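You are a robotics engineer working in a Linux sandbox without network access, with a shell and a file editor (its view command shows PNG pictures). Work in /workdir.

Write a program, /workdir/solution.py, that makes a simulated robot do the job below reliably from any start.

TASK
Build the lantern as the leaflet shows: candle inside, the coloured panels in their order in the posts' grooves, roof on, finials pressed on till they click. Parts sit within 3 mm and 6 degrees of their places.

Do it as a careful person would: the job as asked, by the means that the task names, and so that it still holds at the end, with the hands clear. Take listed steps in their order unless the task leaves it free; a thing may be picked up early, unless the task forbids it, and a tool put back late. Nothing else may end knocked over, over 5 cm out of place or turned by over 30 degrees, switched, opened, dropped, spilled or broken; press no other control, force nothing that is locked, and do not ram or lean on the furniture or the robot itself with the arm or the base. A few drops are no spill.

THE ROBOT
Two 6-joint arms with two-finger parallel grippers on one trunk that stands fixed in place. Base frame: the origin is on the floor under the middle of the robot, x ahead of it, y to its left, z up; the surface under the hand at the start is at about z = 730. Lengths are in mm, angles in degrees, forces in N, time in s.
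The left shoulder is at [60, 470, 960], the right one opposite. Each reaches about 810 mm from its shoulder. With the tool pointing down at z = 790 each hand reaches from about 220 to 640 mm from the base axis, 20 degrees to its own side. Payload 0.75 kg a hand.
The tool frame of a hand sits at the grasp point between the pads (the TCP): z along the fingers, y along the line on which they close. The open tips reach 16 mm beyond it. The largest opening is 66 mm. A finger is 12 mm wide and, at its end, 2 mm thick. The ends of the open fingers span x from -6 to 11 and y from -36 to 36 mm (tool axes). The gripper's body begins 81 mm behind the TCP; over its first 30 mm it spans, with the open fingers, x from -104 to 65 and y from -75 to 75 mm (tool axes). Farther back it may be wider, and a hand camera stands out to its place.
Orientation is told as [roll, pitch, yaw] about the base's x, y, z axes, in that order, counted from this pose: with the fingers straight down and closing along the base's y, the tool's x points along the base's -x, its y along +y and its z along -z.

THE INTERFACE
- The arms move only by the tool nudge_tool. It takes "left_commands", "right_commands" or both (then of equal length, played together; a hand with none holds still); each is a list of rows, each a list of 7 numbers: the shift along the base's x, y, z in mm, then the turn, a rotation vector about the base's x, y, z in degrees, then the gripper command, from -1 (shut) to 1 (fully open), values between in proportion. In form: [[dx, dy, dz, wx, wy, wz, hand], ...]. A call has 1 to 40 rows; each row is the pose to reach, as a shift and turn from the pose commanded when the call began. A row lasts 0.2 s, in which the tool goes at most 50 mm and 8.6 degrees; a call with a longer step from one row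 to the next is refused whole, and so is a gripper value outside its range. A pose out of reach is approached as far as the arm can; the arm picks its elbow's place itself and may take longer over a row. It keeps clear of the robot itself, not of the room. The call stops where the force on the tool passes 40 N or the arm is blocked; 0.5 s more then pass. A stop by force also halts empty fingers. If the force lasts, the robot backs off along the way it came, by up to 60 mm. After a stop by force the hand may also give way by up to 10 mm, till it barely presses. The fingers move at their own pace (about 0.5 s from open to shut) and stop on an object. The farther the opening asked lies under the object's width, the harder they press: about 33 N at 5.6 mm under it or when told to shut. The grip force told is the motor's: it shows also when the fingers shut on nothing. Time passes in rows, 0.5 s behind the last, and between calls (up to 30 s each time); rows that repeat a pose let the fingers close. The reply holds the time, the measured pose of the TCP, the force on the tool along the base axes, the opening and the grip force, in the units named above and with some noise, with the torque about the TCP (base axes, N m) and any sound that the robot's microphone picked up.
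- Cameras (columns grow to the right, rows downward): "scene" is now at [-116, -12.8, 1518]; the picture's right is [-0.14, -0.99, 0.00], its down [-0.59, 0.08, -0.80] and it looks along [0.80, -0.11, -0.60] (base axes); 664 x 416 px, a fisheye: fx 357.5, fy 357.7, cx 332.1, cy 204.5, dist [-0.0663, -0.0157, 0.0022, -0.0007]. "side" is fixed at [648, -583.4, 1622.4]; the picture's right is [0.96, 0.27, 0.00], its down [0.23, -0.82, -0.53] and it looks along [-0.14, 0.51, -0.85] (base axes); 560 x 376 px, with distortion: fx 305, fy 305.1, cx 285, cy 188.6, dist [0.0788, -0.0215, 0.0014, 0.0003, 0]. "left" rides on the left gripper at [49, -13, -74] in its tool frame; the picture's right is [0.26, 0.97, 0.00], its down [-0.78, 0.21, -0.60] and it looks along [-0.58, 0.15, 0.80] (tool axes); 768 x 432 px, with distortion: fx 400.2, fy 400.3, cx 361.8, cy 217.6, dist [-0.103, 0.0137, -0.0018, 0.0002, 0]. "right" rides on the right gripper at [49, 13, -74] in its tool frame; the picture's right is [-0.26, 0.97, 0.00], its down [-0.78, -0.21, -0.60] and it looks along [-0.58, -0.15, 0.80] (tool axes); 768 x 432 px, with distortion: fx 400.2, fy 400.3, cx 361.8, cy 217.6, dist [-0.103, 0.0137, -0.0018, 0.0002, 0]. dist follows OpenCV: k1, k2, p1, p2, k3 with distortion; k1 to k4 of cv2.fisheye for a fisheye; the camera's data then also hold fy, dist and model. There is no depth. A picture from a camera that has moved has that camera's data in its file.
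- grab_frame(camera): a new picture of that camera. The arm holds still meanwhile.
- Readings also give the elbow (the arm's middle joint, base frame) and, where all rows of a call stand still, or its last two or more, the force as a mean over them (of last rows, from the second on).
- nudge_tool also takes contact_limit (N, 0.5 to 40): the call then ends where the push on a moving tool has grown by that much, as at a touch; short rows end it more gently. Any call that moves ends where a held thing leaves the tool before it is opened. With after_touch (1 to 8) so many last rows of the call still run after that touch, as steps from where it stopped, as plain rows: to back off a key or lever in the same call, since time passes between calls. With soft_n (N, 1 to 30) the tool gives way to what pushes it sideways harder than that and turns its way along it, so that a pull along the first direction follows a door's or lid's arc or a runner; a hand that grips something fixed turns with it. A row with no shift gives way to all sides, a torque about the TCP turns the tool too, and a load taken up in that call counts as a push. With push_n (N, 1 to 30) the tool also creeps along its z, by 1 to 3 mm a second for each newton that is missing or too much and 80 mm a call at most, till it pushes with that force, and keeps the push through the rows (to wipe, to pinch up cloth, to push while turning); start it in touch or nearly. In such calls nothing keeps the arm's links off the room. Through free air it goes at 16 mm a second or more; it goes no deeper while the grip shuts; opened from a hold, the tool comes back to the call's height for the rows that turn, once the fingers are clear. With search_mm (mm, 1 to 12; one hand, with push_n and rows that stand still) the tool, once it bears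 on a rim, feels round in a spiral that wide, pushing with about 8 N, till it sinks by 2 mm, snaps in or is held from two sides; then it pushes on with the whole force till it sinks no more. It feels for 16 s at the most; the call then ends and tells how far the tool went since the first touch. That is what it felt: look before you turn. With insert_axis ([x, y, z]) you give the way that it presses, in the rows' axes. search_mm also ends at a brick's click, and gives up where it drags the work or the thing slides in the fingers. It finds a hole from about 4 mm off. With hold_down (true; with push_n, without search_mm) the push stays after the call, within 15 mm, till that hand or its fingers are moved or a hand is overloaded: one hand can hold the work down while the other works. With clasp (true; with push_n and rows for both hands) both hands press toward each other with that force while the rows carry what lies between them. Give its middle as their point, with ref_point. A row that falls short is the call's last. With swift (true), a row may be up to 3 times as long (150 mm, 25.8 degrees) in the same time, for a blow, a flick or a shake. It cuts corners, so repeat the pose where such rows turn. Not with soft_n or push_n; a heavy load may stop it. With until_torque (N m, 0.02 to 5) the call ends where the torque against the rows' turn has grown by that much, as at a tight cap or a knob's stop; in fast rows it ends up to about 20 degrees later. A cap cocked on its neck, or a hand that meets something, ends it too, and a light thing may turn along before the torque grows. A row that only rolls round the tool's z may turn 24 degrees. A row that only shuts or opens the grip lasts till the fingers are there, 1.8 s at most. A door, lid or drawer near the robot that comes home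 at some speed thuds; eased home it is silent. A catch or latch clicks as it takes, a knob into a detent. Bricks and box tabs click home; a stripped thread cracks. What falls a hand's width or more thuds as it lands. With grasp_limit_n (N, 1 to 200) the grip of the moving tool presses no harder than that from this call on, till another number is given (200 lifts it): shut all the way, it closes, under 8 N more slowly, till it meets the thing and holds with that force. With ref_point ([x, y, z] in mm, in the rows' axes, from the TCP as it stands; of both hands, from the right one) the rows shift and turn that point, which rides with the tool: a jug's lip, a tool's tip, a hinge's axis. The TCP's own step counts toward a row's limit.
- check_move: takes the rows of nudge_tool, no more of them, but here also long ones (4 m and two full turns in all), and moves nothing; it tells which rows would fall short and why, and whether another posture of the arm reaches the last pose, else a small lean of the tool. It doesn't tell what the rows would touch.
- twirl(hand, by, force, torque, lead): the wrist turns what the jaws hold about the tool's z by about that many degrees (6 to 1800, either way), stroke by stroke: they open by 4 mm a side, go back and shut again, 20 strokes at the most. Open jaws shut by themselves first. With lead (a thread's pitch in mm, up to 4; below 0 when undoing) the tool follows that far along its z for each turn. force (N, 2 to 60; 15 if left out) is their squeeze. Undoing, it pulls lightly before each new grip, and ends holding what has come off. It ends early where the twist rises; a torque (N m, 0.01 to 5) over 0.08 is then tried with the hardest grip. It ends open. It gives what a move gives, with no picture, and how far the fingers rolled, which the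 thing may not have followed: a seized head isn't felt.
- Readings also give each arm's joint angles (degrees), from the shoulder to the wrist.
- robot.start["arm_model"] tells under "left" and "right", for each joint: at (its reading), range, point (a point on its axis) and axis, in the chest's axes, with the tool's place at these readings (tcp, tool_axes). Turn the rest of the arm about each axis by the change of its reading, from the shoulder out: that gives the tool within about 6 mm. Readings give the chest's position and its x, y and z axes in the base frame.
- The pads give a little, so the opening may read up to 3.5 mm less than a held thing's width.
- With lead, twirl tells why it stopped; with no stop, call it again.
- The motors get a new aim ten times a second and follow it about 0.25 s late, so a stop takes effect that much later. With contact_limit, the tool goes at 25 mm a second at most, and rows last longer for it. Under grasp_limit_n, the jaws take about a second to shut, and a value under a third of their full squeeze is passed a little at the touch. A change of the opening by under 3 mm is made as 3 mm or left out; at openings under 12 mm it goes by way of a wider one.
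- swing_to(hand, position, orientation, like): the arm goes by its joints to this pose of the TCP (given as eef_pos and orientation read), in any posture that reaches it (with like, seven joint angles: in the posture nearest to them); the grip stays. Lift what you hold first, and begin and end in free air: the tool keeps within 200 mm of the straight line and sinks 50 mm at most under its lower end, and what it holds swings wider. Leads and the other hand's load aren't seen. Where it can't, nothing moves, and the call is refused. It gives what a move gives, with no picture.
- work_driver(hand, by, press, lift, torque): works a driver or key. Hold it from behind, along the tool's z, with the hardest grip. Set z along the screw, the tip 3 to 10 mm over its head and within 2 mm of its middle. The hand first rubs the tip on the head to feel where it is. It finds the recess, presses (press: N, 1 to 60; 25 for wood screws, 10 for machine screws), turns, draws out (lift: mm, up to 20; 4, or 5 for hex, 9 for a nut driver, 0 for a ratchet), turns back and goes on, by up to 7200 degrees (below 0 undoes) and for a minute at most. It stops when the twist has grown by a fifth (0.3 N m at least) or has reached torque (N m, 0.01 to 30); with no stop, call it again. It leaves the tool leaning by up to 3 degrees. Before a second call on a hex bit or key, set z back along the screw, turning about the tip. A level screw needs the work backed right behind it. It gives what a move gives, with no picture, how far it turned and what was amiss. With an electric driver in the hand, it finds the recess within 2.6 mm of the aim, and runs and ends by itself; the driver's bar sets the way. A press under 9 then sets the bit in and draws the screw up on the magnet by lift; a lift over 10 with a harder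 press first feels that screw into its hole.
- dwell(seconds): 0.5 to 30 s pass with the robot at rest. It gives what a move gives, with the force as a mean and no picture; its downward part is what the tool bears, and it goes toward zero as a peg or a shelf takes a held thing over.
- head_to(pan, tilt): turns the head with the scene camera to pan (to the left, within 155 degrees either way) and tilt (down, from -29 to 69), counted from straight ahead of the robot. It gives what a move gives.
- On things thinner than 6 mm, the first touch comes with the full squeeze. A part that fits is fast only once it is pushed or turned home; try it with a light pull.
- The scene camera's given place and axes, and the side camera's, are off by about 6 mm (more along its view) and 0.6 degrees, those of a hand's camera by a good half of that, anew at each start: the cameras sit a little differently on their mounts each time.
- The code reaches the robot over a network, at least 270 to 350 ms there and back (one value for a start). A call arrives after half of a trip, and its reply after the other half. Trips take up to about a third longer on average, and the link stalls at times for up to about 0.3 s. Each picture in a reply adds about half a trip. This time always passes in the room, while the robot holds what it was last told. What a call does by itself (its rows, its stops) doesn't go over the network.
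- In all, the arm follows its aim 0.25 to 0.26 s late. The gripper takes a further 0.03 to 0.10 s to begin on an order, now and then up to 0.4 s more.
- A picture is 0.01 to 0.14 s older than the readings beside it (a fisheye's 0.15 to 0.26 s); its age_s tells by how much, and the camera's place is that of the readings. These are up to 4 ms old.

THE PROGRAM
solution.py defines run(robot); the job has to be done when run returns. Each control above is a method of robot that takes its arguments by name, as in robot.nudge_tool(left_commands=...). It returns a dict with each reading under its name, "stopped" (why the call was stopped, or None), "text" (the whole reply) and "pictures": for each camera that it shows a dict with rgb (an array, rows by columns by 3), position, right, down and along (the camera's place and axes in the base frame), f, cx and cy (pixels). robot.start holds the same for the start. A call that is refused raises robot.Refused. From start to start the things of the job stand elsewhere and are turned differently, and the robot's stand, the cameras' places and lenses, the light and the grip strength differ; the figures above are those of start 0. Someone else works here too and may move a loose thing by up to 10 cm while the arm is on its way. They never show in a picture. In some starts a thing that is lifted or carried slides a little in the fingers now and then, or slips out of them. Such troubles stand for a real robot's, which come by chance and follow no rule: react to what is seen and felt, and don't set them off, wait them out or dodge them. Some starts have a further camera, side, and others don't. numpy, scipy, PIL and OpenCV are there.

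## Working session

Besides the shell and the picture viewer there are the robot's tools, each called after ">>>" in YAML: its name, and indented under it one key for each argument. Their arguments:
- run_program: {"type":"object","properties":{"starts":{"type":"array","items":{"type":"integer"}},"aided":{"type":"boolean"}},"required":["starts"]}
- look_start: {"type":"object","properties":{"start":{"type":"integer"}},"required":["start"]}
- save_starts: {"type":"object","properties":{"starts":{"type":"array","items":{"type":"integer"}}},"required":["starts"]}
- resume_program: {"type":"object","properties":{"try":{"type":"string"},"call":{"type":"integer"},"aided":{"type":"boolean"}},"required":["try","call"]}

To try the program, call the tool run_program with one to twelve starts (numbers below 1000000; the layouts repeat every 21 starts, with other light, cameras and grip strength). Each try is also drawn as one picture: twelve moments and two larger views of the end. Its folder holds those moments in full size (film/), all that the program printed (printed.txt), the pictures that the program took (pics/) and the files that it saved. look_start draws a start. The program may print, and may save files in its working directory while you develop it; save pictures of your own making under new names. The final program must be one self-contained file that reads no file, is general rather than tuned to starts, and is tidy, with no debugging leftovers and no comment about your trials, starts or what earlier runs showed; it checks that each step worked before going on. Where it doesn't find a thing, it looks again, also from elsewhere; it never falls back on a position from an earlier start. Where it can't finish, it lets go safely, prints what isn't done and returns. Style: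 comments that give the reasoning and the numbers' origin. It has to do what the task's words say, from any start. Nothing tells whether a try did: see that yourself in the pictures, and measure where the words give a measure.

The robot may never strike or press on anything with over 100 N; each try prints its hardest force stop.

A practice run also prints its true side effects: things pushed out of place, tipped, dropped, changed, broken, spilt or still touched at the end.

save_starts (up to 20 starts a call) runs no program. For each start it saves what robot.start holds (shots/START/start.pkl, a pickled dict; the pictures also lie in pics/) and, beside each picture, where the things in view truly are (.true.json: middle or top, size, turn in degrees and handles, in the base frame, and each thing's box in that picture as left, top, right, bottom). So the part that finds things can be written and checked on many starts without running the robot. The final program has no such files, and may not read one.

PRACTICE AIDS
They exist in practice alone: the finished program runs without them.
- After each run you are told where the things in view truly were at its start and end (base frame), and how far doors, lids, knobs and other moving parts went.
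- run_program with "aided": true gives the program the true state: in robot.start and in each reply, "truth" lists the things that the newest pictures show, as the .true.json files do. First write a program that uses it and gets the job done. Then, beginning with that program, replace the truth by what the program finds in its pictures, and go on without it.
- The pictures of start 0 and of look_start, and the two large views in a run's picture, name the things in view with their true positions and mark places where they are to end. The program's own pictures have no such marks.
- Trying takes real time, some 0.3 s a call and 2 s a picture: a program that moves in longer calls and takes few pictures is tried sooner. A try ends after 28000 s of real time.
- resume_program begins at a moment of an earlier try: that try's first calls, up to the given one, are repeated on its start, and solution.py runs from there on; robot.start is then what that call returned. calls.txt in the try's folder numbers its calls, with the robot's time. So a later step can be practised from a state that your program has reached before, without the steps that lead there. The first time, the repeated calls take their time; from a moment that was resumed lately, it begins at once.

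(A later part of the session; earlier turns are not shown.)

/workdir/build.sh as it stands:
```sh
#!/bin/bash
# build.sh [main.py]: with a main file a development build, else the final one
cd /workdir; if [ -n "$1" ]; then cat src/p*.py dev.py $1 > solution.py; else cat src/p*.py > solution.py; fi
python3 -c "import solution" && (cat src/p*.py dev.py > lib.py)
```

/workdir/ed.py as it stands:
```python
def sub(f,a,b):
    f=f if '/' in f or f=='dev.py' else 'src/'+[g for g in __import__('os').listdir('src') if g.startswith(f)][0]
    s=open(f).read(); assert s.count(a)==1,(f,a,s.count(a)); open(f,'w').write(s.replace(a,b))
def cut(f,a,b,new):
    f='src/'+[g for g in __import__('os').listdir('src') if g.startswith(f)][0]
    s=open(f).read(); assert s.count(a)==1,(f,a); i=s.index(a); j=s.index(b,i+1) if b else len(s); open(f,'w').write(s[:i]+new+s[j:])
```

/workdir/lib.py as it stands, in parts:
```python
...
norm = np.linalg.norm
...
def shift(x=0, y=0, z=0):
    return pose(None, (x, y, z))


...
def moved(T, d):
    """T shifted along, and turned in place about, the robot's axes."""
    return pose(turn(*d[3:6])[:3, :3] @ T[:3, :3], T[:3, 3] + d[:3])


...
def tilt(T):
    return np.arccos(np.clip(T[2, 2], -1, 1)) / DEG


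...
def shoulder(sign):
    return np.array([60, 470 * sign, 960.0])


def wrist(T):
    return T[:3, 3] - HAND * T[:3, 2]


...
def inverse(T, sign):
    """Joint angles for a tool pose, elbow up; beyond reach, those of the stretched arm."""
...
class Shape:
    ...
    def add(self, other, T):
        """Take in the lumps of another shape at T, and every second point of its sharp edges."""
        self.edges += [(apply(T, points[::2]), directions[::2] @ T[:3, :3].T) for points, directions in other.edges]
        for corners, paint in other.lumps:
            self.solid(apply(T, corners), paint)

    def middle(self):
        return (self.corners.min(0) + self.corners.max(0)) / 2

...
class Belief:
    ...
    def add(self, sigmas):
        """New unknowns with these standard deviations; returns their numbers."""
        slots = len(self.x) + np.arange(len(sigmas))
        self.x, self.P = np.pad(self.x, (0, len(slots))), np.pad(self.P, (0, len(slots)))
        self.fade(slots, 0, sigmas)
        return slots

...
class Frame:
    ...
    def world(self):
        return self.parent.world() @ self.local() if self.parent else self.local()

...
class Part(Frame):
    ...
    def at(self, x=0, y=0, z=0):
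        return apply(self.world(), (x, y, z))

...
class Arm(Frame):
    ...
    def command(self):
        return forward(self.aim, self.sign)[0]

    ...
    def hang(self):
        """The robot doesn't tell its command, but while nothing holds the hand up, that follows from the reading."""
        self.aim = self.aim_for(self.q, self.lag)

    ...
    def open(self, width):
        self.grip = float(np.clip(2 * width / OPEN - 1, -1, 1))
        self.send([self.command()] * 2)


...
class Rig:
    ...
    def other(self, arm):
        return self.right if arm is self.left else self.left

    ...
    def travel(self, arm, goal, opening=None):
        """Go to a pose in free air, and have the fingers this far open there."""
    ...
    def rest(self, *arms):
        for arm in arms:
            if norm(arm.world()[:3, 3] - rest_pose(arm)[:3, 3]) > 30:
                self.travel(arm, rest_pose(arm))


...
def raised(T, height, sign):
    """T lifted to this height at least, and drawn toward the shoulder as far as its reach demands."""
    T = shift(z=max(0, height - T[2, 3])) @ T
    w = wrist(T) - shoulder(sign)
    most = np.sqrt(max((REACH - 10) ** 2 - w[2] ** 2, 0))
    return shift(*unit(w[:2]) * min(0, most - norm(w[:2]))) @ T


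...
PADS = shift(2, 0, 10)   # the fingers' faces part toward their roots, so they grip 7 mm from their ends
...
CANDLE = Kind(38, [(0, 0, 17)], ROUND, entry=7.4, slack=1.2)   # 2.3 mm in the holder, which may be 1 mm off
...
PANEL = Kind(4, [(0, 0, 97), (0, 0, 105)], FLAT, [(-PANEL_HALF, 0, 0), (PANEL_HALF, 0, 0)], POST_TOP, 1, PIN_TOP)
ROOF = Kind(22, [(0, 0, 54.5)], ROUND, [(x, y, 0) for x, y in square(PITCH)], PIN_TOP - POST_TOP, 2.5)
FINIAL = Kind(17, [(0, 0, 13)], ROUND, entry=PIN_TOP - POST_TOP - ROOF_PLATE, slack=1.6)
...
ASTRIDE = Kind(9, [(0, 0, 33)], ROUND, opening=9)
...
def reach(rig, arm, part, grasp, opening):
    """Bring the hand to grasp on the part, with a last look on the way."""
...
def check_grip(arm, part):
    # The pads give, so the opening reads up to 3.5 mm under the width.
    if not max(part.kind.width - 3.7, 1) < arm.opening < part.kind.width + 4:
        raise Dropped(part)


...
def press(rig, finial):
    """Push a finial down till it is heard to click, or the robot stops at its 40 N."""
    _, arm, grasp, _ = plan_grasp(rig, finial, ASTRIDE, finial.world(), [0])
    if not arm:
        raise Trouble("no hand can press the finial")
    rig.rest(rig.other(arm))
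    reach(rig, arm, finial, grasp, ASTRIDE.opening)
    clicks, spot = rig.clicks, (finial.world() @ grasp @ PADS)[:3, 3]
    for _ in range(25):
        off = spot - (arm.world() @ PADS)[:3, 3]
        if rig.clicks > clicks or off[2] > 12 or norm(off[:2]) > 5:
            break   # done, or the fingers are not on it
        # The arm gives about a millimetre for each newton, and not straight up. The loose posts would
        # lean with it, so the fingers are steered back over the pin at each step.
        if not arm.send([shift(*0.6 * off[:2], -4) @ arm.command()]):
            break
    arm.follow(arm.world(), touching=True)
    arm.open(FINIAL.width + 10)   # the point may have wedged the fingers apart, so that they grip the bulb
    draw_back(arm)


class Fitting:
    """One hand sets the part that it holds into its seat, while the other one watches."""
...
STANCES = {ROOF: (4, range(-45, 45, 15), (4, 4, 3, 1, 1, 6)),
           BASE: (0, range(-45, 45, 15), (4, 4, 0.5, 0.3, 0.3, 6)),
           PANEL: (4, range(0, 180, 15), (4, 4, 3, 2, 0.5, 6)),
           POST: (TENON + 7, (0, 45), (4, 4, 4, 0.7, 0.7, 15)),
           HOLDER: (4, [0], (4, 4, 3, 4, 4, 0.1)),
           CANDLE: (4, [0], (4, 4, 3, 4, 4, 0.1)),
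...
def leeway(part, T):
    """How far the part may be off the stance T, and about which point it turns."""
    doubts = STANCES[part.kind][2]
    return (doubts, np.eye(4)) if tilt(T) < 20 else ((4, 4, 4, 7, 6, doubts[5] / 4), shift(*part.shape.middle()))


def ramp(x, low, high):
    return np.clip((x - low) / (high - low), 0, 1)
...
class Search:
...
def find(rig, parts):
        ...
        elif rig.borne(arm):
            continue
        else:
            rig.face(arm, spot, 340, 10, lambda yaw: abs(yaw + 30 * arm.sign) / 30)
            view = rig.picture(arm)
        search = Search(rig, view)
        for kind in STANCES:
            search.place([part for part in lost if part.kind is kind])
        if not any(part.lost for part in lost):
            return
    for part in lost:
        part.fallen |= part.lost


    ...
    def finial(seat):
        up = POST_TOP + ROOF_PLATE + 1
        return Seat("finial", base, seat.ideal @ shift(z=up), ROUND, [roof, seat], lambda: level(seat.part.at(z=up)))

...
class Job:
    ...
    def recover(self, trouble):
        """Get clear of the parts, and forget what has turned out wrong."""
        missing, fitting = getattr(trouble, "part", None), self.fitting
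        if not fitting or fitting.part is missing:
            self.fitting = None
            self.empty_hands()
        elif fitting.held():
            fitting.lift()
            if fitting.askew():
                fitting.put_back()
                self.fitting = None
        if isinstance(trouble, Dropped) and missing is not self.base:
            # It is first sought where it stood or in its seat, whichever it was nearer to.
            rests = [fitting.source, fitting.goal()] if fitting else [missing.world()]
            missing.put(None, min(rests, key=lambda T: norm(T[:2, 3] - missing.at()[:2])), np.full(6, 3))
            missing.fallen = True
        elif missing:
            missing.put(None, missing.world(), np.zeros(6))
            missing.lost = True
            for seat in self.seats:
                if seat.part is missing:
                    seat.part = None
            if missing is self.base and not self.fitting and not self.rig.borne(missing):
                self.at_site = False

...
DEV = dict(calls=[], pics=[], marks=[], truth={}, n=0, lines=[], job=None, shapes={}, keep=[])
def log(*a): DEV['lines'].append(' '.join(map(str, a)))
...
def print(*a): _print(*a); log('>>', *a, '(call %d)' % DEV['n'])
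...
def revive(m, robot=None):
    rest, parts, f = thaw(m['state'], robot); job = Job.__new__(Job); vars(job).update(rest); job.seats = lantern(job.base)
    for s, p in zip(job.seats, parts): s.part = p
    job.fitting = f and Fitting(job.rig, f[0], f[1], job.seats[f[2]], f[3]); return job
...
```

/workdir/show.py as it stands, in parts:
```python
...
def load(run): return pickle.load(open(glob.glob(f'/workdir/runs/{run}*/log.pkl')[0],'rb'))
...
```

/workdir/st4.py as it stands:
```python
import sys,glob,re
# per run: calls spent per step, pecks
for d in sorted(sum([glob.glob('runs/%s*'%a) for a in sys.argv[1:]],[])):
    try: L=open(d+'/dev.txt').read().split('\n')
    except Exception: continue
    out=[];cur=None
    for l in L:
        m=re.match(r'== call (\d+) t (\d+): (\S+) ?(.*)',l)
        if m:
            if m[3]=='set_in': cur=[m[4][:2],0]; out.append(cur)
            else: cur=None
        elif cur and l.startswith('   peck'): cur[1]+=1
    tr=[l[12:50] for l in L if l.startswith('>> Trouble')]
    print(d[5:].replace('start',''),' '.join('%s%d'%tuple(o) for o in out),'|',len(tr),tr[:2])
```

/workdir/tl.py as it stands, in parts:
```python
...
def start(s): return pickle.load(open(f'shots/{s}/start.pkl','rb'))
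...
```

```bash
cd /workdir; python3 st4.py 043 | cut -c1-100; grep -n -B6 -A4 'fell short' runs/043_start165/dev.txt | cut -c1-150; grep -n '^>>\|force on' runs/043_start168/dev.txt | cut -c1-150; grep -n -B14 -A12 'fell short' runs/043_start168/dev.txt | cut -c1-150
```

```text
043_163 ho1 ca1 po1 po1 po1 po1 bl2 gr3 ye2 re2 ro1 fi3 fi1 fi1 fi1 | 0 []
043_164 ho2 ca1 po1 po1 po1 po1 bl2 gr2 ye2 re2 ro1 fi1 fi1 fi1 fi1 | 1 ['the holder is not where it
043_165 ho1 ca1 po1 po1 po1 po0 po1 bl2 gr2 ye2 re2 ro1 fi1 fi1 fi1 fi1 | 1 ['the left arm fell shor
043_166 ho1 ca1 po1 po1 po1 po1 bl2 gr2 ye2 re2 ro1 fi1 fi1 fi1 fi1 | 0 []
043_167 ho1 ca1 po1 po1 po1 po1 bl2 gr3 ye3 re2 ro1 fi1 fi1 fi1 fi1 | 0 []
043_168 ho1 ca1 po1 po1 po1 po1 bl2 gr2 ye2 re2 ro0 ro0 ro1 fi1 fi1 fi1 fi1 | 3 ['the right arm fell
043_169 ho1 ca1 po1 po1 po1 po1 bl3 gr2 ye2 re2 ro1 fi1 fi1 fi1 fi1 | 0 []
043_174 ho1 ca1 po1 po1 po1 po1 bl2 gr2 ye2 re4 ro1 fi1 fi1 fi1 fi1 | 0 []
043_179 ho1 ca1 po1 po1 po1 po1 bl3 gr2 ye2 re2 ro1 fi1 fi1 fi1 fi1 | 0 []
043_200 ho1 ca1 po1 po1 po1 po1 bl2 gr2 ye2 re2 ro1 fi1 fi3 fi1 fi1 | 0 []
337-   pic 72 post: True found 0.81 surprise 1.0 n 333 move [ 0.5 -0.6 -0.5  0.   0.1 -0.3] 
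338-  grip 16.9 32.9 call 306
339-   steer off [236.2 253.6   7.6  -0.2   0.4 -90.9] h 7.6 a 346.5 F [ 0.  -0.2 -4.4] call 307
340-   steer off [236.4 252.9  17.7  -0.5   0.5 -90.7] h 17.7 a 346.1 F [-0.9 -0.4 -4.7] call 308
341-   steer off [238.3 252.4  30.4  -0.3   0.1 -90.7] h 30.4 a 347.0 F [ 8.6 -2.  -3.6] call 309
342-== call 309 t 590: set_in post
343:>> Trouble: the left arm fell short (out of reach) (call 310)
344-== call 310 t 597: set_in post
345-   watch off [ 0.1 -1.6 35.8 -0.7 -0.6  0.4] h 35.8 a 1.8 F [-4.2  7.5 -0.3] call 312
346-   pic 73 whole: True found 0.66 surprise 0.5 n 452 move [-0.2  0.3  0.5  0.1  0.1 -0.1] 
347-   pic 73 base: True found 0.79 surprise 1.0 n 315 move [ 0.  -0.3 -0.3 -0.1 -0.1 -0.1] 
803:>> Trouble: the right arm fell short (stopped in row 6 (right hand): the held thing left the tool; the commanded pose is now the measured one) (ca
805:>> Trouble: the roof is not where it was (call 653)
977:>> Trouble: the finial is not where it was (call 768)
1059:   [call 844] heard None stopped stopped in row 1 (left hand): the force on the tool passed its limit at 40 N (the readings are from after the st
1211:>> The lantern is built. (call 979)
789-   pic 125 post: True found 0.86 surprise 1.4 n 225 move [ 0.2  0.6 -0.4 -0.   0.2 -0.2] 
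790-   pic 125 red panel: True found 0.92 surprise 1.2 n 195 move [ 0.7 -1.   0.2 -0.6 -0.3 -0. ] 
791-  RESULT red panel [ 0.9 -0.1  0.8]
792-== call 637 t 1133: take roof
793-  plan roof [ 537. -421.  733.] -> [323. -10. 866.] right lean 0 pads [ 0.  0. 54.] yaws -15 74 0.1s
794-   pic 126 roof: True found 0.84 surprise 2.4 n 414 move [-3.3  3.7  2.7 -0.6  2.4 -0.2] 
795-   pic 127 roof: True found 0.82 surprise 0.6 n 268 move [ 0.   0.  -0.1 -0.1 -0.2  0. ] 
796-  grip 20.9 26.5 call 648
797-   steer off [ 206.2 -406.6 -127.7   -0.9    0.9  -88.7] h -126.6 a 545.6 F [-1.9  0.3 -5.8] call 649
798-   steer off [ 209.8 -407.9 -114.8   -0.3   -0.1  -88.5] h -114.4 a 548.1 F [ 8.5  1.6 -4.5] call 650
799-   steer off [ 209.8 -407.8 -104.4   -0.4   -0.   -88.5] h -103.9 a 548.1 F [-0.7  0.  -6.2] call 651
800-   steer off [ 209.3 -407.9  -99.9   -0.6    0.1  -88.5] h -99.2 a 548.0 F [-0.9 -0.7 -6.2] call 652
801-== call 652 t 1156: set_in roof
802-   [call 653] heard thud stopped stopped in row 6 (right hand): the held thing left the tool; the commanded pose is now the measured one
803:>> Trouble: the right arm fell short (stopped in row 6 (right hand): the held thing left the tool; the commanded pose is now the measured one) (ca
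804-== call 653 t 1159: set_in roof
805->> Trouble: the roof is not where it was (call 653)
806-== call 656 t 1164: take roof
807-  SEARCH pic 128 roof [ 541. -416.  735.] err [-3.  0. -1.] yaw -1 true -91.0 tilt 0 [1.03]
808-  plan roof [ 541. -416.  735.] -> [323. -10. 866.] right lean 0 pads [ 0.  0. 54.] yaws -16 74 0.1s
809-   pic 129 roof: True found 0.83 surprise 0.1 n 414 move [-0.2  0.1  0.1  0.1  0.1  0. ] 
810-   pic 130 roof: True found 0.83 surprise 0.7 n 267 move [ 0.  -0.4 -0.1 -0.2 -0.2  0. ] 
811-  grip 20.9 27.4 call 672
812-   steer off [ 214.  -406.5 -125.1   -0.4    0.8  -90.7] h -124.2 a 549.5 F [-1.3 -1.1 -6.1] call 673
813-   steer off [ 217.4 -406.1 -114.    -0.4    0.9  -90.5] h -113.0 a 550.4 F [-1.2 -0.1 -5.8] call 674
814-   steer off [ 219.2 -406.   -99.1    0.2   -0.2  -90.6] h -98.9 a 551.0 F [10.2  1.3 -4.5] call 675
815-== call 675 t 1195: set_in roof
```

```bash
cd /workdir && sed -n '972,985p;1056,1064p' runs/043_start168/dev.txt | cut -c1-170; python3 - <<'E'
from lib import *
import pickle
L=pickle.load(open('runs/043_start165/log.pkl','rb'))
c=[c for c in L['calls'] if c['n']==310][0]
print([(k,v) for k,v in c['r'].items() if 'reach' in k or 'joint' in k and 'left' in k])
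m=[m for m in L['marks'] if m['n']==309][-1]
job=revive(m,None); arm=job.rig.left; arm.hang()
C=arm.command()
for row in c['kw']['left_commands'][::2]:
    T=moved(C,np.array(row[:6])); print(T[:3,3].round(),round(norm(wrist(T)-shoulder(1)),1),inverse(T,1).round(1))
E
```

```text
   pic 152 finial: not in view
   pic 152 finial: True found 1.00 surprise 0.6 n 87 move [ 0.1 -0.2 -0.1  0.5  0.4 -0. ] 
   pic 153 finial: False found 0.00 surprise 0.0 n 88 move [0. 0. 0. 0. 0. 0.] 
   pic 153 finial: False found 0.01 surprise 1.3 n 87 move [ 4.2  1.6  0.7 -0.   0.1 -0. ] 
  grip 38.6 0.1 call 768
>> Trouble: the finial is not where it was (call 768)
== call 768 t 1383: take finial
  SEARCH pic 154 finial [514. 218. 734.] err [-0.  1. -2.] yaw -0 true -87.0 tilt 0 [0.83]
  plan finial [514. 218. 734.] -> [375.  40. 875.] left lean 0 pads [ 0.  0. 13.] yaws -30 -61 7.6s
   pic 155 finial: True found 1.00 surprise 1.1 n 85 move [-1.7 -0.8  3.4  0.3  1.  -0. ] 
   pic 156 finial: True found 0.96 surprise 0.5 n 77 move [ 0.2  0.   0.1 -0.1 -0.4 -0. ] 
  grip 16.3 26.5 call 786
   steer off [ 134.   179.1 -136.8    1.3    1.1   31.3] h -136.8 a 223.7 F [-0.4 -0.1 -4.8] call 787
   steer off [ 138.8  176.  -124.9    0.2    0.    31.3] h -124.9 a 224.2 F [ 6.7 -3.4 -4.5] call 788
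== call 820 t 1482: press_home finial
   pic 167 finial: True found 0.92 surprise 1.4 n 77 move [-0.6  0.6  0.   0.4 -0.4 -0. ] 
   [call 829] heard snap stopped None
   [call 844] heard None stopped stopped in row 1 (left hand): the force on the tool passed its limit at 40 N (the readings are from after the stop); the commanded pose i
  PRESS [ 0  0  3  7 12 16 17 20 21 23 26 29 31 36  4 -1 -1  0] clicks 2
== call 847 t 1520: take finial
  plan finial [471.  70. 738.] -> [272. -59. 875.] left lean 10 pads [ 0.  0. 13.] yaws -105 -91 2.4s
   pic 168 finial: True found 0.98 surprise 0.6 n 84 move [ 0.9 -0.1  0.   0.2 -0.1  0. ] 
   pic 168 finial: True found 0.99 surprise 0.7 n 82 move [ 0.4  0.  -0.1 -0.1 -0.3  0. ] 
[('left_joint angles', [64.9, 55.0, 0.0, 14.0, -15.6, 107.5, 53.8]), ('left hand out of reach, approached as far as the arm can', 'row 30 (row 30: the arm is stretched; short by 10.0 mm and 0.0 degrees)'), ("left joints allow a turn about the tool's z of", [230.0, -120.0])]
[602. 197. 903.] 602.9 [ 22.2  60.1  22.5  14.1  92.  -73. ]
[587. 203. 953.] 600.1 [ 22.2  52.9  27.1  14.1  94.6 -72.3]
[ 566.  211. 1001.] 596.3 [ 22.1  45.6  31.6  14.2  97.3 -71.7]
[ 542.  222. 1045.] 591.6 [ 22.1  38.4  36.1  14.3 100.  -71. ]
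[ 520.  212. 1065.] 588.8 [ 24.6  34.7  38.5  12.7 101.  -64. ]
[ 504.  185. 1063.] 588.6 [ 29.1  34.6  38.7   9.8 100.7 -50.5]
[ 487.  159. 1062.] 588.3 [ 33.5  34.5  38.9   6.9 100.4 -37.1]
[ 468.  135. 1061.] 588.1 [ 37.9  34.4  39.1   4.  100.2 -23.7]
[ 448.  111. 1060.] 587.8 [ 42.3  34.3  39.3   1.1  99.9 -10.3]
[ 427.   89. 1061.] 587.6 [46.7 34.2 39.5 -1.8 99.6  3.1]
[ 405.   68. 1061.] 587.3 [51.2 34.1 39.7 -4.7 99.3 16.6]
[ 381.   48. 1062.] 587.0 [55.6 34.  39.9 -7.6 99.1 30. ]
[ 356.   30. 1064.] 586.8 [ 60.   33.9  40.1 -10.5  98.8  43.4]
[ 330.   13. 1066.] 586.5 [ 64.4  33.8  40.3 -13.4  98.5  56.8]
[345. -17. 999.] 590.7 [ 64.4  42.8  36.9 -13.4  94.3  57.8]
[355. -39. 945.] 593.9 [ 64.4  50.   34.  -13.4  90.1  58.7]
[363. -55. 888.] 596.8 [ 64.4  57.2  31.1 -13.3  85.9  59.6]
```

```bash
cd /workdir && python3 - <<'E'
from ed import *
sub('p6','''    rig.rest(rig.other(arm))
    reach(rig, arm, finial, grasp, ASTRIDE.opening)
    clicks, spot = rig.clicks, (finial.world() @ grasp @ PADS)[:3, 3]
''','''    rig.rest(rig.other(arm))
    clicks = rig.clicks
    reach(rig, arm, finial, grasp, ASTRIDE.opening)
    spot = (finial.world() @ grasp @ PADS)[:3, 3]
''')
E
cat > x2.py <<'E'
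_enter=Fitting.enter; DROPPED=set()
def enter2(self):
    part,arm,rig=self.part,self.arm,self.rig
    if part not in DROPPED and len(DROPPED)<2:
        DROPPED.add(part); dice=np.random.default_rng(int(abs(rig.robot.start['left_eef_pos'][0])*10)+len(DROPPED))
        T=raised(arm.world(),arm.world()[2,3]+dice.uniform(0,80),arm.sign)
        try: rig.travel(arm,T)
        except Trouble: pass
        log('  DROP',part.name,part.at().round(),'tilt %.0f'%tilt(part.world()))
        arm.open(part.kind.width+10); arm.open(0); check_grip(arm,part)
    _enter(self)
Fitting.enter=enter2
_examine=examine
def examine(rig,part):
    try: _examine(rig,part)
    finally: log('  EXAMINED',part.name,part.at(*part.shape.middle()).round(),'tilt %.0f'%tilt(part.world()),[(t['centre'],t['tilt'],t['yaw']) for t in DEV['truth'] if t['name'].endswith(part.name) and t['tilt']>10])
_init=Job.__init__
def init2(self,robot):
    _init(self,robot); self.seats=self.seats[2:6]
Job.__init__=init2
DEV['limit']=700
E
./build.sh x2.py && echo ok
```

```text
ok
```

>>> run_program:
  starts: [175,176,177,178]
  aided: true

```text
start 175: the program ran to its end; ended at 1069 s after 412 calls; force stops 0; side effects: none; picture: runs/044_start175/film.png
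truly, at the start (base frame, mm): lantern base middle [554.0, -115.0, 741.0], turned -83.0 degrees; candle holder middle [484.0, 352.0, 745.0], turned -100.0 degrees; battery candle middle [382.0, 223.0, 748.0], turned 177.0 degrees; grooved post middle [593.0, 253.0, 812.0], turned -90.0 degrees; red panel middle [566.0, -282.0, 792.0], turned -89.0 degrees; grooved post middle [593.0, 193.0, 812.0], turned 0.0 degrees; yellow panel middle [478.0, -283.0, 792.0], turned -89.0 degrees; grooved post middle [593.0, 133.0, 812.0], turned 0.0 degrees; green panel middle [610.0, -281.0, 792.0], turned -89.0 degrees; grooved post middle [593.0, 73.0, 812.0], turned -90.0 degrees; blue panel middle [522.0, -282.0, 792.0], turned -89.0 degrees; domed roof middle [548.0, -422.0, 766.0], turned -89.0 degrees; brass finial middle [473.0, 123.0, 751.0], turned -90.0 degrees; brass finial middle [473.0, 68.0, 751.0], turned -90.0 degrees; brass finial middle [525.0, 123.0, 751.0], turned -90.0 degrees; brass finial middle [525.0, 68.0, 751.0], turned -90.0 degrees
truly, at the end (base frame, mm): lantern base middle [315.0, -3.0, 741.0], turned -90.0 degrees; candle holder middle [484.0, 352.0, 745.0], turned -100.0 degrees; battery candle middle [382.0, 223.0, 748.0], turned 177.0 degrees; grooved post middle [264.0, 47.0, 812.0], turned -89.0 degrees; red panel middle [566.0, -282.0, 792.0], turned -89.0 degrees; grooved post middle [265.0, -53.0, 812.0], turned 0.0 degrees; yellow panel middle [478.0, -283.0, 792.0], turned -89.0 degrees; grooved post middle [559.0, 49.0, 759.0], turned -22.0 degrees; green panel middle [610.0, -281.0, 792.0], turned -89.0 degrees; grooved post middle [593.0, 62.0, 813.0], turned -90.0 degrees; blue panel middle [522.0, -282.0, 792.0], turned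 -89.0 degrees; domed roof middle [548.0, -422.0, 766.0], turned -89.0 degrees; brass finial middle [473.0, 123.0, 751.0], turned -90.0 degrees; brass finial middle [473.0, 68.0, 751.0], turned -90.0 degrees; brass finial middle [525.0, 123.0, 751.0], turned -90.0 degrees; brass finial middle [525.0, 68.0, 751.0], turned -90.0 degrees
Trouble: the post is not where it was
Trouble: the post is not where it was
Trouble: the post is not where it was
Trouble: the post is not where it was
Trouble: the post is not where it was
Trouble: the post is not where it was
Trouble: the post is not where it was
Trouble: the post is not where it was
Trouble: the post is not where it was
Trouble: the post is not where it was
Not done: a post is not in place; a post is not in place; not all finials have clicked
cpu 288 s, 122 pictures, last: take post, press None

start 176: the program ran to its end; ended at 658 s after 331 calls; force stops 0; side effects: none; picture: runs/044_start176/film.png
truly, at the start (base frame, mm): lantern base middle [532.0, -114.0, 741.0], turned -92.0 degrees; candle holder middle [491.0, 235.0, 751.0], turned 19.0 degrees; battery candle middle [380.0, 241.0, 748.0], turned -60.0 degrees; grooved post middle [593.0, 253.0, 812.0], turned -90.0 degrees; red panel middle [543.0, -278.0, 792.0], turned -90.0 degrees; grooved post middle [593.0, 193.0, 812.0], turned 0.0 degrees; yellow panel middle [455.0, -279.0, 792.0], turned -90.0 degrees; grooved post middle [593.0, 133.0, 812.0], turned 0.0 degrees; green panel middle [587.0, -278.0, 792.0], turned -90.0 degrees; grooved post middle [593.0, 73.0, 812.0], turned -90.0 degrees; blue panel middle [499.0, -279.0, 792.0], turned -90.0 degrees; domed roof middle [524.0, -418.0, 766.0], turned -90.0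 degrees; brass finial middle [473.0, 123.0, 751.0], turned -90.0 degrees; brass finial middle [473.0, 68.0, 751.0], turned -90.0 degrees; brass finial middle [525.0, 123.0, 751.0], turned -90.0 degrees; brass finial middle [525.0, 68.0, 751.0], turned -90.0 degrees
truly, at the end (base frame, mm): lantern base middle [315.0, -11.0, 741.0], turned -92.0 degrees; candle holder middle [489.0, 233.0, 751.0], turned 17.0 degrees; battery candle middle [380.0, 241.0, 748.0], turned -60.0 degrees; grooved post middle [366.0, 37.0, 813.0], turned 178.0 degrees; red panel middle [543.0, -278.0, 792.0], turned -90.0 degrees; grooved post middle [363.0, -62.0, 813.0], turned 89.0 degrees; yellow panel middle [455.0, -279.0, 792.0], turned -90.0 degrees; grooved post middle [263.0, -59.0, 812.0], turned -2.0 degrees; green panel middle [587.0, -278.0, 792.0], turned -90.0 degrees; grooved post middle [267.0, 41.0, 812.0], turned -92.0 degrees; blue panel middle [499.0, -279.0, 792.0], turned -90.0 degrees; domed roof middle [524.0, -418.0, 766.0], turned -90.0 degrees; brass finial middle [473.0, 123.0, 751.0], turned -90.0 degrees; brass finial middle [473.0, 68.0, 751.0], turned -90.0 degrees; brass finial middle [525.0, 123.0, 751.0], turned -90.0 degrees; brass finial middle [525.0, 68.0, 751.0], turned -90.0 degrees
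Trouble: the post is not where it was
Trouble: the post is not where it was
Not done: not all finials have clicked
cpu 115 s, 72 pictures, last: done, press None

start 177: the program ran to its end; ended at 674 s after 309 calls; force stops 0; side effects: none; picture: runs/044_start177/film.png
truly, at the start (base frame, mm): lantern base middle [540.0, -104.0, 741.0], turned -92.0 degrees; candle holder middle [376.0, 309.0, 745.0], turned 14.0 degrees; battery candle middle [464.0, 181.0, 754.0], turned 149.0 degrees; grooved post middle [593.0, 253.0, 812.0], turned -90.0 degrees; red panel middle [558.0, -277.0, 792.0], turned -90.0 degrees; grooved post middle [593.0, 193.0, 812.0], turned 0.0 degrees; yellow panel middle [470.0, -277.0, 792.0], turned -90.0 degrees; grooved post middle [593.0, 133.0, 812.0], turned 0.0 degrees; green panel middle [602.0, -277.0, 792.0], turned -90.0 degrees; grooved post middle [593.0, 73.0, 812.0], turned -90.0 degrees; blue panel middle [514.0, -277.0, 792.0], turned -90.0 degrees; domed roof middle [538.0, -417.0, 766.0], turned -90.0 degrees; brass finial middle [473.0, 123.0, 751.0], turned -90.0 degrees; brass finial middle [473.0, 68.0, 751.0], turned -90.0 degrees; brass finial middle [525.0, 123.0, 751.0], turned -90.0 degrees; brass finial middle [525.0, 68.0, 751.0], turned -90.0 degrees
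truly, at the end (base frame, mm): lantern base middle [316.0, -8.0, 741.0], turned -89.0 degrees; candle holder middle [376.0, 309.0, 745.0], turned 14.0 degrees; battery candle middle [464.0, 181.0, 754.0], turned 150.0 degrees; grooved post middle [671.0, 258.0, 751.0], turned -86.0 degrees; red panel middle [558.0, -277.0, 792.0], turned -90.0 degrees; grooved post middle [264.0, 41.0, 812.0], turned -89.0 degrees; yellow panel middle [470.0, -277.0, 792.0], turned -90.0 degrees; grooved post middle [267.0, -59.0, 812.0], turned 1.0 degrees; green panel middle [602.0, -277.0, 792.0], turned -90.0 degrees; grooved post middle [365.0, 43.0, 813.0], turned -180.0 degrees; blue panel middle [514.0, -277.0, 792.0], turned -90.0 degrees; domed roof middle [538.0, -417.0, 766.0], turned -90.0 degrees; brass finial middle [473.0, 123.0, 751.0], turned -90.0 degrees; brass finial middle [473.0, 68.0, 751.0], turned -90.0 degrees; brass finial middle [525.0, 123.0, 751.0], turned -90.0 degrees; brass finial middle [525.0, 68.0, 751.0], turned -90.0 degrees
Trouble: the post is not where it was
Trouble: the post is not where it was
Trouble: no hand can bring the post to its place
Trouble: no hand can bring the post to its place
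Trouble: no hand can bring the post to its place
Trouble: no hand can bring the post to its place
Trouble: no hand can bring the post to its place
Trouble: no hand can bring the post to its place
Trouble: no hand can bring the post to its place
Trouble: no hand can bring the post to its place
Not done: a post is not in place; not all finials have clicked
cpu 167 s, 75 pictures, last: take post, press None

start 178: the program ran to its end; ended at 634 s after 340 calls; force stops 0; side effects: none; picture: runs/044_start178/film.png
truly, at the start (base frame, mm): lantern base middle [535.0, -117.0, 741.0], turned -89.0 degrees; candle holder middle [376.0, 204.0, 745.0], turned -125.0 degrees; battery candle middle [350.0, 274.0, 748.0], turned -86.0 degrees; grooved post middle [593.0, 253.0, 812.0], turned -90.0 degrees; red panel middle [581.0, -281.0, 792.0], turned -93.0 degrees; grooved post middle [593.0, 193.0, 812.0], turned 0.0 degrees; yellow panel middle [493.0, -276.0, 792.0], turned -93.0 degrees; grooved post middle [593.0, 133.0, 812.0], turned 0.0 degrees; green panel middle [625.0, -284.0, 792.0], turned -93.0 degrees; grooved post middle [593.0, 73.0, 812.0], turned -90.0 degrees; blue panel middle [537.0, -279.0, 792.0], turned -93.0 degrees; domed roof middle [553.0, -420.0, 766.0], turned -93.0 degrees; brass finial middle [473.0, 123.0, 751.0], turned -90.0 degrees; brass finial middle [473.0, 68.0, 751.0], turned -90.0 degrees; brass finial middle [525.0, 123.0, 751.0], turned -90.0 degrees; brass finial middle [525.0, 68.0, 751.0], turned -90.0 degrees
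truly, at the end (base frame, mm): lantern base middle [315.0, -13.0, 741.0], turned -91.0 degrees; candle holder middle [376.0, 204.0, 745.0], turned -125.0 degrees; battery candle middle [350.0, 274.0, 748.0], turned -86.0 degrees; grooved post middle [266.0, 38.0, 812.0], turned -91.0 degrees; red panel middle [581.0, -281.0, 792.0], turned -93.0 degrees; grooved post middle [364.0, -64.0, 813.0], turned 90.0 degrees; yellow panel middle [493.0, -276.0, 792.0], turned -93.0 degrees; grooved post middle [265.0, -62.0, 812.0], turned -1.0 degrees; green panel middle [625.0, -284.0, 792.0], turned -93.0 degrees; grooved post middle [366.0, 36.0, 813.0], turned 180.0 degrees; blue panel middle [537.0, -279.0, 792.0], turned -93.0 degrees; domed roof middle [553.0, -420.0, 766.0], turned -93.0 degrees; brass finial middle [471.0, 123.0, 751.0], turned -90.0 degrees; brass finial middle [471.0, 68.0, 751.0], turned -90.0 degrees; brass finial middle [523.0, 124.0, 751.0], turned -90.0 degrees; brass finial middle [523.0, 69.0, 751.0], turned -90.0 degrees
Trouble: the post is not where it was
Trouble: the post is not where it was
Not done: not all finials have clicked
cpu 76 s, 64 pictures, last: done, press None
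```

```bash
cd /workdir && for s in 175 176 177 178; do echo "### $s"; grep -v 'SEARCH pic 0' runs/044_start$s/dev.txt | grep 'DROP\|EXAM\|SEARCH\|GROOVES\|plan\|^>>' | head -22 | cut -c1-150; done
```

```text
### 175
  GROOVES [590. 192. 752.] err [-3. -2. -0.] yaw 0 true 0.0 tilt 0
  GROOVES [590. 251. 751.] err [-3. -2. -0.] yaw -91 true -90.0 tilt 0
  GROOVES [590.  71. 751.] err [-2. -3. -1.] yaw -90 true -90.0 tilt 0
  GROOVES [592. 129. 751.] err [-2. -3. -1.] yaw -0 true 0.0 tilt 0
  plan post [589. 251. 751.] -> [261.  41. 752.] left lean 10 pads [ 0.  0. 95.] yaws -1 1 0.8s
  DROP post [588. 251. 800.] tilt 2
>> Trouble: the post is not where it was (call 68)
  SEARCH pic 14 post [589. 250. 751.] err [-4. -3. -1.] yaw 0 true -89.0 tilt 0 [0.83]
  EXAMINED post [589. 250. 811.] tilt 0 []
  GROOVES [589. 251. 751.] err [-4. -3. -0.] yaw -90 true -89.0 tilt 0
  plan post [589. 251. 751.] -> [261.  41. 752.] left lean 5 pads [ 0.  0. 80.] yaws -89 -89 0.8s
  plan post [591. 129. 751.] -> [260. -56. 752.] left lean 25 pads [ 0.  0. 95.] yaws 0 0 0.4s
  DROP post [595. 127. 841.] tilt 1
>> Trouble: the post is not where it was (call 140)
  SEARCH pic 29 post [577. 102. 758.] err [-39. -16. -57.] yaw -10 true -90.0 tilt 10 [1.0]
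  EXAMINED post [554.  46. 756.] tilt 91 [([559.0, 49.0, 759.0], 92, -22.0)]
  GROOVES [575. 103. 760.] err [-40. -15. -55.] yaw -22 true -90.0 tilt 10
  plan post [587. 190. 751.] -> [260. -56. 752.] left lean 15 pads [ 0.  0. 80.] yaws 0 0 0.4s
  SEARCH pic 42 post [580.  99. 753.] err [-37. -19. -60.] yaw -16 true -90.0 tilt 10 [1.0]
  EXAMINED post [556.  43. 753.] tilt 91 [([559.0, 49.0, 759.0], 92, -22.0)]
  GROOVES [578. 100. 757.] err [-38. -18. -58.] yaw -23 true -90.0 tilt 10
  plan post [587.  70. 750.] -> [360.  44. 752.] left lean 30 pads [ 0.  0. 80.] yaws 0 -90 0.2s
### 176
  GROOVES [597. 253. 754.] err [ 5. -0.  2.] yaw -90 true -90.0 tilt 0
  GROOVES [601.  71. 752.] err [ 8. -2. -0.] yaw -90 true -90.0 tilt 0
  GROOVES [597. 134. 754.] err [4. 1. 2.] yaw 0 true 0.0 tilt 0
  GROOVES [597. 194. 754.] err [4. 1. 2.] yaw 0 true 0.0 tilt 0
  plan post [598. 254. 754.] -> [270.  43. 752.] left lean 10 pads [ 0.  0. 95.] yaws 0 -1 0.8s
  DROP post [600. 251. 837.] tilt 0
>> Trouble: the post is not where it was (call 70)
  SEARCH pic 14 post [610. 345. 739.] err [ 6.  1. -1.] yaw -91 true 72.0 tilt 90 [0.95]
  EXAMINED post [553. 364. 738.] tilt 90 [([547.0, 363.0, 739.0], 90, 72.0)]
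  GROOVES [610. 345. 740.] err [6. 0. 0.] yaw 72 true 72.0 tilt 90
  plan post [597. 134. 754.] -> [268. -58. 752.] left lean 25 pads [ 0.  0. 95.] yaws 0 -1 0.6s
  DROP post [587. 141. 852.] tilt 1
>> Trouble: the post is not where it was (call 100)
  SEARCH pic 18 post [609. 345. 741.] err [5. 0. 1.] yaw -50 true 72.0 tilt 90 [1.07]
  EXAMINED post [552. 363. 740.] tilt 91 [([547.0, 363.0, 739.0], 90, 72.0)]
  GROOVES [610. 344. 740.] err [ 5. -0.  1.] yaw 72 true 72.0 tilt 90
  SEARCH pic 20 post [588. 141. 766.] err [5. 0. 1.] yaw 0 true 0.0 tilt 0 [1.05]
  EXAMINED post [589. 141. 826.] tilt 0 [([547.0, 363.0, 739.0], 90, 72.0)]
  GROOVES [588. 141. 766.] err [4. 0. 1.] yaw 1 true 0.0 tilt 0
  plan post [588. 141. 766.] -> [268. -57. 752.] left lean 25 pads [ 0.  0. 95.] yaws 0 -1 0.7s
  SEARCH pic 33 post [608. 344. 740.] err [4. 0. 1.] yaw -64 true 72.0 tilt 90 [1.07]
  EXAMINED post [551. 363. 740.] tilt 90 [([547.0, 363.0, 739.0], 90, 72.0)]
### 177
  GROOVES [594. 249. 753.] err [ 2. -4.  1.] yaw -91 true -90.0 tilt 0
  GROOVES [594. 191. 753.] err [ 1. -3.  1.] yaw -0 true 0.0 tilt 0
  GROOVES [594. 131. 753.] err [ 1. -2.  1.] yaw -0 true 0.0 tilt 0
  GROOVES [593.  71. 753.] err [ 1. -2.  1.] yaw -91 true -90.0 tilt 0
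  plan post [595. 250. 752.] -> [270.  40. 752.] left lean 10 pads [ 0.  0. 95.] yaws -1 -1 0.8s
  DROP post [592. 253. 839.] tilt 1
>> Trouble: the post is not where it was (call 67)
  SEARCH pic 14 post [618. 250. 758.] err [ 6. -4. -5.] yaw -177 true -86.0 tilt 103 [0.95]
  EXAMINED post [677. 254. 746.] tilt 102 [([671.0, 258.0, 751.0], 103, -86.0)]
  GROOVES [615. 248. 762.] err [ 3. -5. -2.] yaw -85 true -86.0 tilt 103
  plan post [594. 191. 752.] -> [270.  40. 752.] left lean 15 pads [ 0.  0. 95.] yaws 0 -91 0.6s
  DROP post [593. 191. 798.] tilt 2
>> Trouble: the post is not where it was (call 99)
  SEARCH pic 18 post [616. 249. 760.] err [ 4. -4. -3.] yaw 177 true -86.0 tilt 103 [0.98]
  EXAMINED post [675. 254. 748.] tilt 102 [([671.0, 258.0, 751.0], 103, -86.0)]
  GROOVES [615. 248. 761.] err [ 3. -5. -2.] yaw -85 true -86.0 tilt 103
  SEARCH pic 20 post [594. 191. 752.] err [ 1. -2.  0.] yaw 1 true 2.0 tilt 0 [1.0]
  EXAMINED post [594. 190. 812.] tilt 0 [([671.0, 258.0, 751.0], 103, -86.0)]
  GROOVES [593. 191. 752.] err [ 1. -1.  0.] yaw 2 true 2.0 tilt 0
  plan post [593. 191. 752.] -> [270.  40. 752.] left lean 15 pads [ 0.  0. 95.] yaws 2 -91 0.6s
  SEARCH pic 33 post [616. 250. 760.] err [ 3. -4. -3.] yaw 178 true -86.0 tilt 103 [0.95]
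  EXAMINED post [674. 254. 748.] tilt 102 [([671.0, 258.0, 751.0], 103, -86.0)]
### 178
  GROOVES [594. 136. 749.] err [ 1.  4. -2.] yaw 0 true 0.0 tilt 0
  GROOVES [593. 199. 750.] err [-1.  6. -2.] yaw 1 true 0.0 tilt 0
  GROOVES [590. 260. 750.] err [-3.  6. -1.] yaw -90 true -90.0 tilt 0
  GROOVES [593.  79. 750.] err [-0.  5. -1.] yaw -90 true -90.0 tilt 0
  plan post [590. 260. 750.] -> [267.  37. 752.] left lean 10 pads [ 0.  0. 95.] yaws 0 0 0.8s
  DROP post [590. 258. 820.] tilt 2
>> Trouble: the post is not where it was (call 74)
  SEARCH pic 14 post [589. 258. 750.] err [-2.  5. -1.] yaw 1 true -90.0 tilt 0 [0.86]
  EXAMINED post [590. 258. 811.] tilt 0 []
  GROOVES [591. 257. 750.] err [-2.  4. -1.] yaw -89 true -90.0 tilt 0
  plan post [591. 257. 750.] -> [267.  37. 752.] left lean 5 pads [ 0.  0. 95.] yaws 1 -1 0.7s
  plan post [595. 136. 750.] -> [266. -63. 752.] left lean 25 pads [ 0.  0. 95.] yaws 0 -1 0.4s
  DROP post [595. 139. 846.] tilt 1
>> Trouble: the post is not where it was (call 170)
  SEARCH pic 29 post [592. 139. 751.] err [-0.  5. -1.] yaw 2 true 3.0 tilt 0 [0.99]
  EXAMINED post [592. 139. 811.] tilt 0 []
  GROOVES [593. 138. 750.] err [ 0.  5. -1.] yaw 3 true 3.0 tilt 0
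  plan post [593. 138. 750.] -> [266. -63. 752.] left lean 25 pads [ 0.  0. 95.] yaws 3 -1 0.4s
  plan post [593.  78. 751.] -> [370.  35. 752.] left lean 30 pads [ 0.  0. 80.] yaws 0 -92 0.2s
  plan post [592. 196. 752.] -> [366. -64. 752.] left lean 20 pads [ 0.  0. 95.] yaws -90 -2 0.1s
>> Not done: not all finials have clicked (call 340)
```

```bash
cd /workdir && grep -v 'SEARCH pic 0' runs/044_start175/dev.txt | awk '/yaws 0 -90 0.2s/{p=1} p' | grep -v '^   \(steer\|peck\)' | head -40 | cut -c1-150
```

```text
  plan post [587.  70. 750.] -> [360.  44. 752.] left lean 30 pads [ 0.  0. 80.] yaws 0 -90 0.2s
   pic 44 post: False found 0.17 surprise 4.1 n 325 move [ 7.4  1.3  0.9 -0.1  0.3 -0.1] 
   pic 44 post: False found 0.96 surprise 9.2 n 231 move [ 1.5  1.6  2.1  0.4  9.4 -1.2] 
>> Trouble: the post is not where it was (call 198)
== call 198 t 399: take post
  SEARCH pic 45 post lost [0.18]
  SEARCH pic 46 post lost [-0.21]
  SEARCH pic 47 post lost [0.32]
  SEARCH pic 48 post lost [-0.6]
  SEARCH pic 49 post lost [-0.11]
  SEARCH pic 50 post lost [-0.13]
  SEARCH pic 51 post lost [0.08]
  SEARCH pic 52 post [591.  87. 748.] err [-2. 24. -5.] yaw -6 true -90.0 tilt 10 [0.7]
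>> Trouble: the post is not where it was (call 231)
== call 231 t 492: take post
  SEARCH pic 57 post lost [0.09]
  SEARCH pic 58 post lost [-0.33]
  SEARCH pic 59 post lost [0.29]
  SEARCH pic 60 post lost [-0.23]
  SEARCH pic 61 post lost [-0.21]
  SEARCH pic 62 post lost [0.12]
  SEARCH pic 63 post lost [0.19]
  SEARCH pic 64 post [588.  55. 751.] err [-4. -7. -2.] yaw -1 true -90.0 tilt 10 [0.64]
>> Trouble: the post is not where it was (call 264)
== call 264 t 591: take post
  SEARCH pic 69 post lost [-0.28]
  SEARCH pic 70 post lost [0.07]
  SEARCH pic 71 post lost [-0.6]
  SEARCH pic 72 post lost [-0.26]
  SEARCH pic 73 post lost [-0.25]
  SEARCH pic 74 post [591.  87. 748.] err [-1. 25. -5.] yaw -6 true -90.0 tilt 10 [0.72]
>> Trouble: the post is not where it was (call 291)
== call 291 t 682: take post
  SEARCH pic 79 post lost [0.38]
  SEARCH pic 80 post lost [-0.25]
  SEARCH pic 81 post lost [-0.24]
  SEARCH pic 82 post lost [0.07]
  SEARCH pic 83 post lost [0.17]
  SEARCH pic 84 post [591.  87. 749.] err [-1. 24. -4.] yaw -6 true -90.0 tilt 10 [0.73]
>> Trouble: the post is not where it was (call 319)
```

```bash
cd /workdir && python3 - <<'E'
from ed import *
sub('p7','''    doubts = STANCES[part.kind][2]
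    return (doubts, np.eye(4)) if tilt(T) < 20 else ((4, 4, 4, 7, 6, doubts[5] / 4), shift(*part.shape.middle()))
''','''    doubts = STANCES[part.kind][2]
    if not part.fallen:
        return doubts, np.eye(4)
    return (4, 4, 4, 7, 6, doubts[5] / (1 if tilt(T) < 20 else 4)), shift(*part.shape.middle())   # it may lean on something
''')
sub('p7','''        if not any(part.lost for part in lost):
            return
    for part in lost:
        part.fallen |= part.lost
''','''        if not any(part.lost for part in lost):
            return
    for part in lost:
        part.fallen |= part.lost
''')
sub('p8','''            missing.lost = True
''','''            missing.lost = True
            missing.fallen |= missing.searches > 1 and missing is not self.base   # sought as standing, it was mistaken
''')
E
cat > x2.py <<'E'
_enter=Fitting.enter; DROPPED=set()
def enter2(self):
    part,arm,rig=self.part,self.arm,self.rig
    if part not in DROPPED and len([p for p in DROPPED if p.kind is part.kind])<2 and part.kind in WHICH:
        DROPPED.add(part); dice=np.random.default_rng(int(abs(rig.robot.start['left_eef_pos'][0])*10)+len(DROPPED))
        T=raised(arm.world(),arm.world()[2,3]+dice.uniform(0,70),arm.sign)
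        try: rig.travel(arm,T)
        except Trouble: pass
        log('  DROP',part.name,part.at().round(),'tilt %.0f'%tilt(part.world()))
        arm.open(part.kind.width+10); arm.open(0); check_grip(arm,part)
    _enter(self)
Fitting.enter=enter2
_examine=examine
def examine(rig,part):
    try: _examine(rig,part)
    finally: log('  EXAMINED',part.name,part.at(*part.shape.middle()).round(),'tilt %.0f'%tilt(part.world()),[(t['centre'],t['tilt'],t['yaw']) for t in DEV['truth'] if t['name'].endswith(part.name) and t['tilt']>10])
_init=Job.__init__; WHICH=[]
def init2(self,robot):
    _init(self,robot); k=int(abs(robot.start['right_eef_pos'][0])*10)%2
    WHICH.extend([CANDLE,FINIAL] if k else [PANEL,ROOF])
Job.__init__=init2
DEV['limit']=1700
E
./build.sh x2.py && echo ok
```

```text
ok
```

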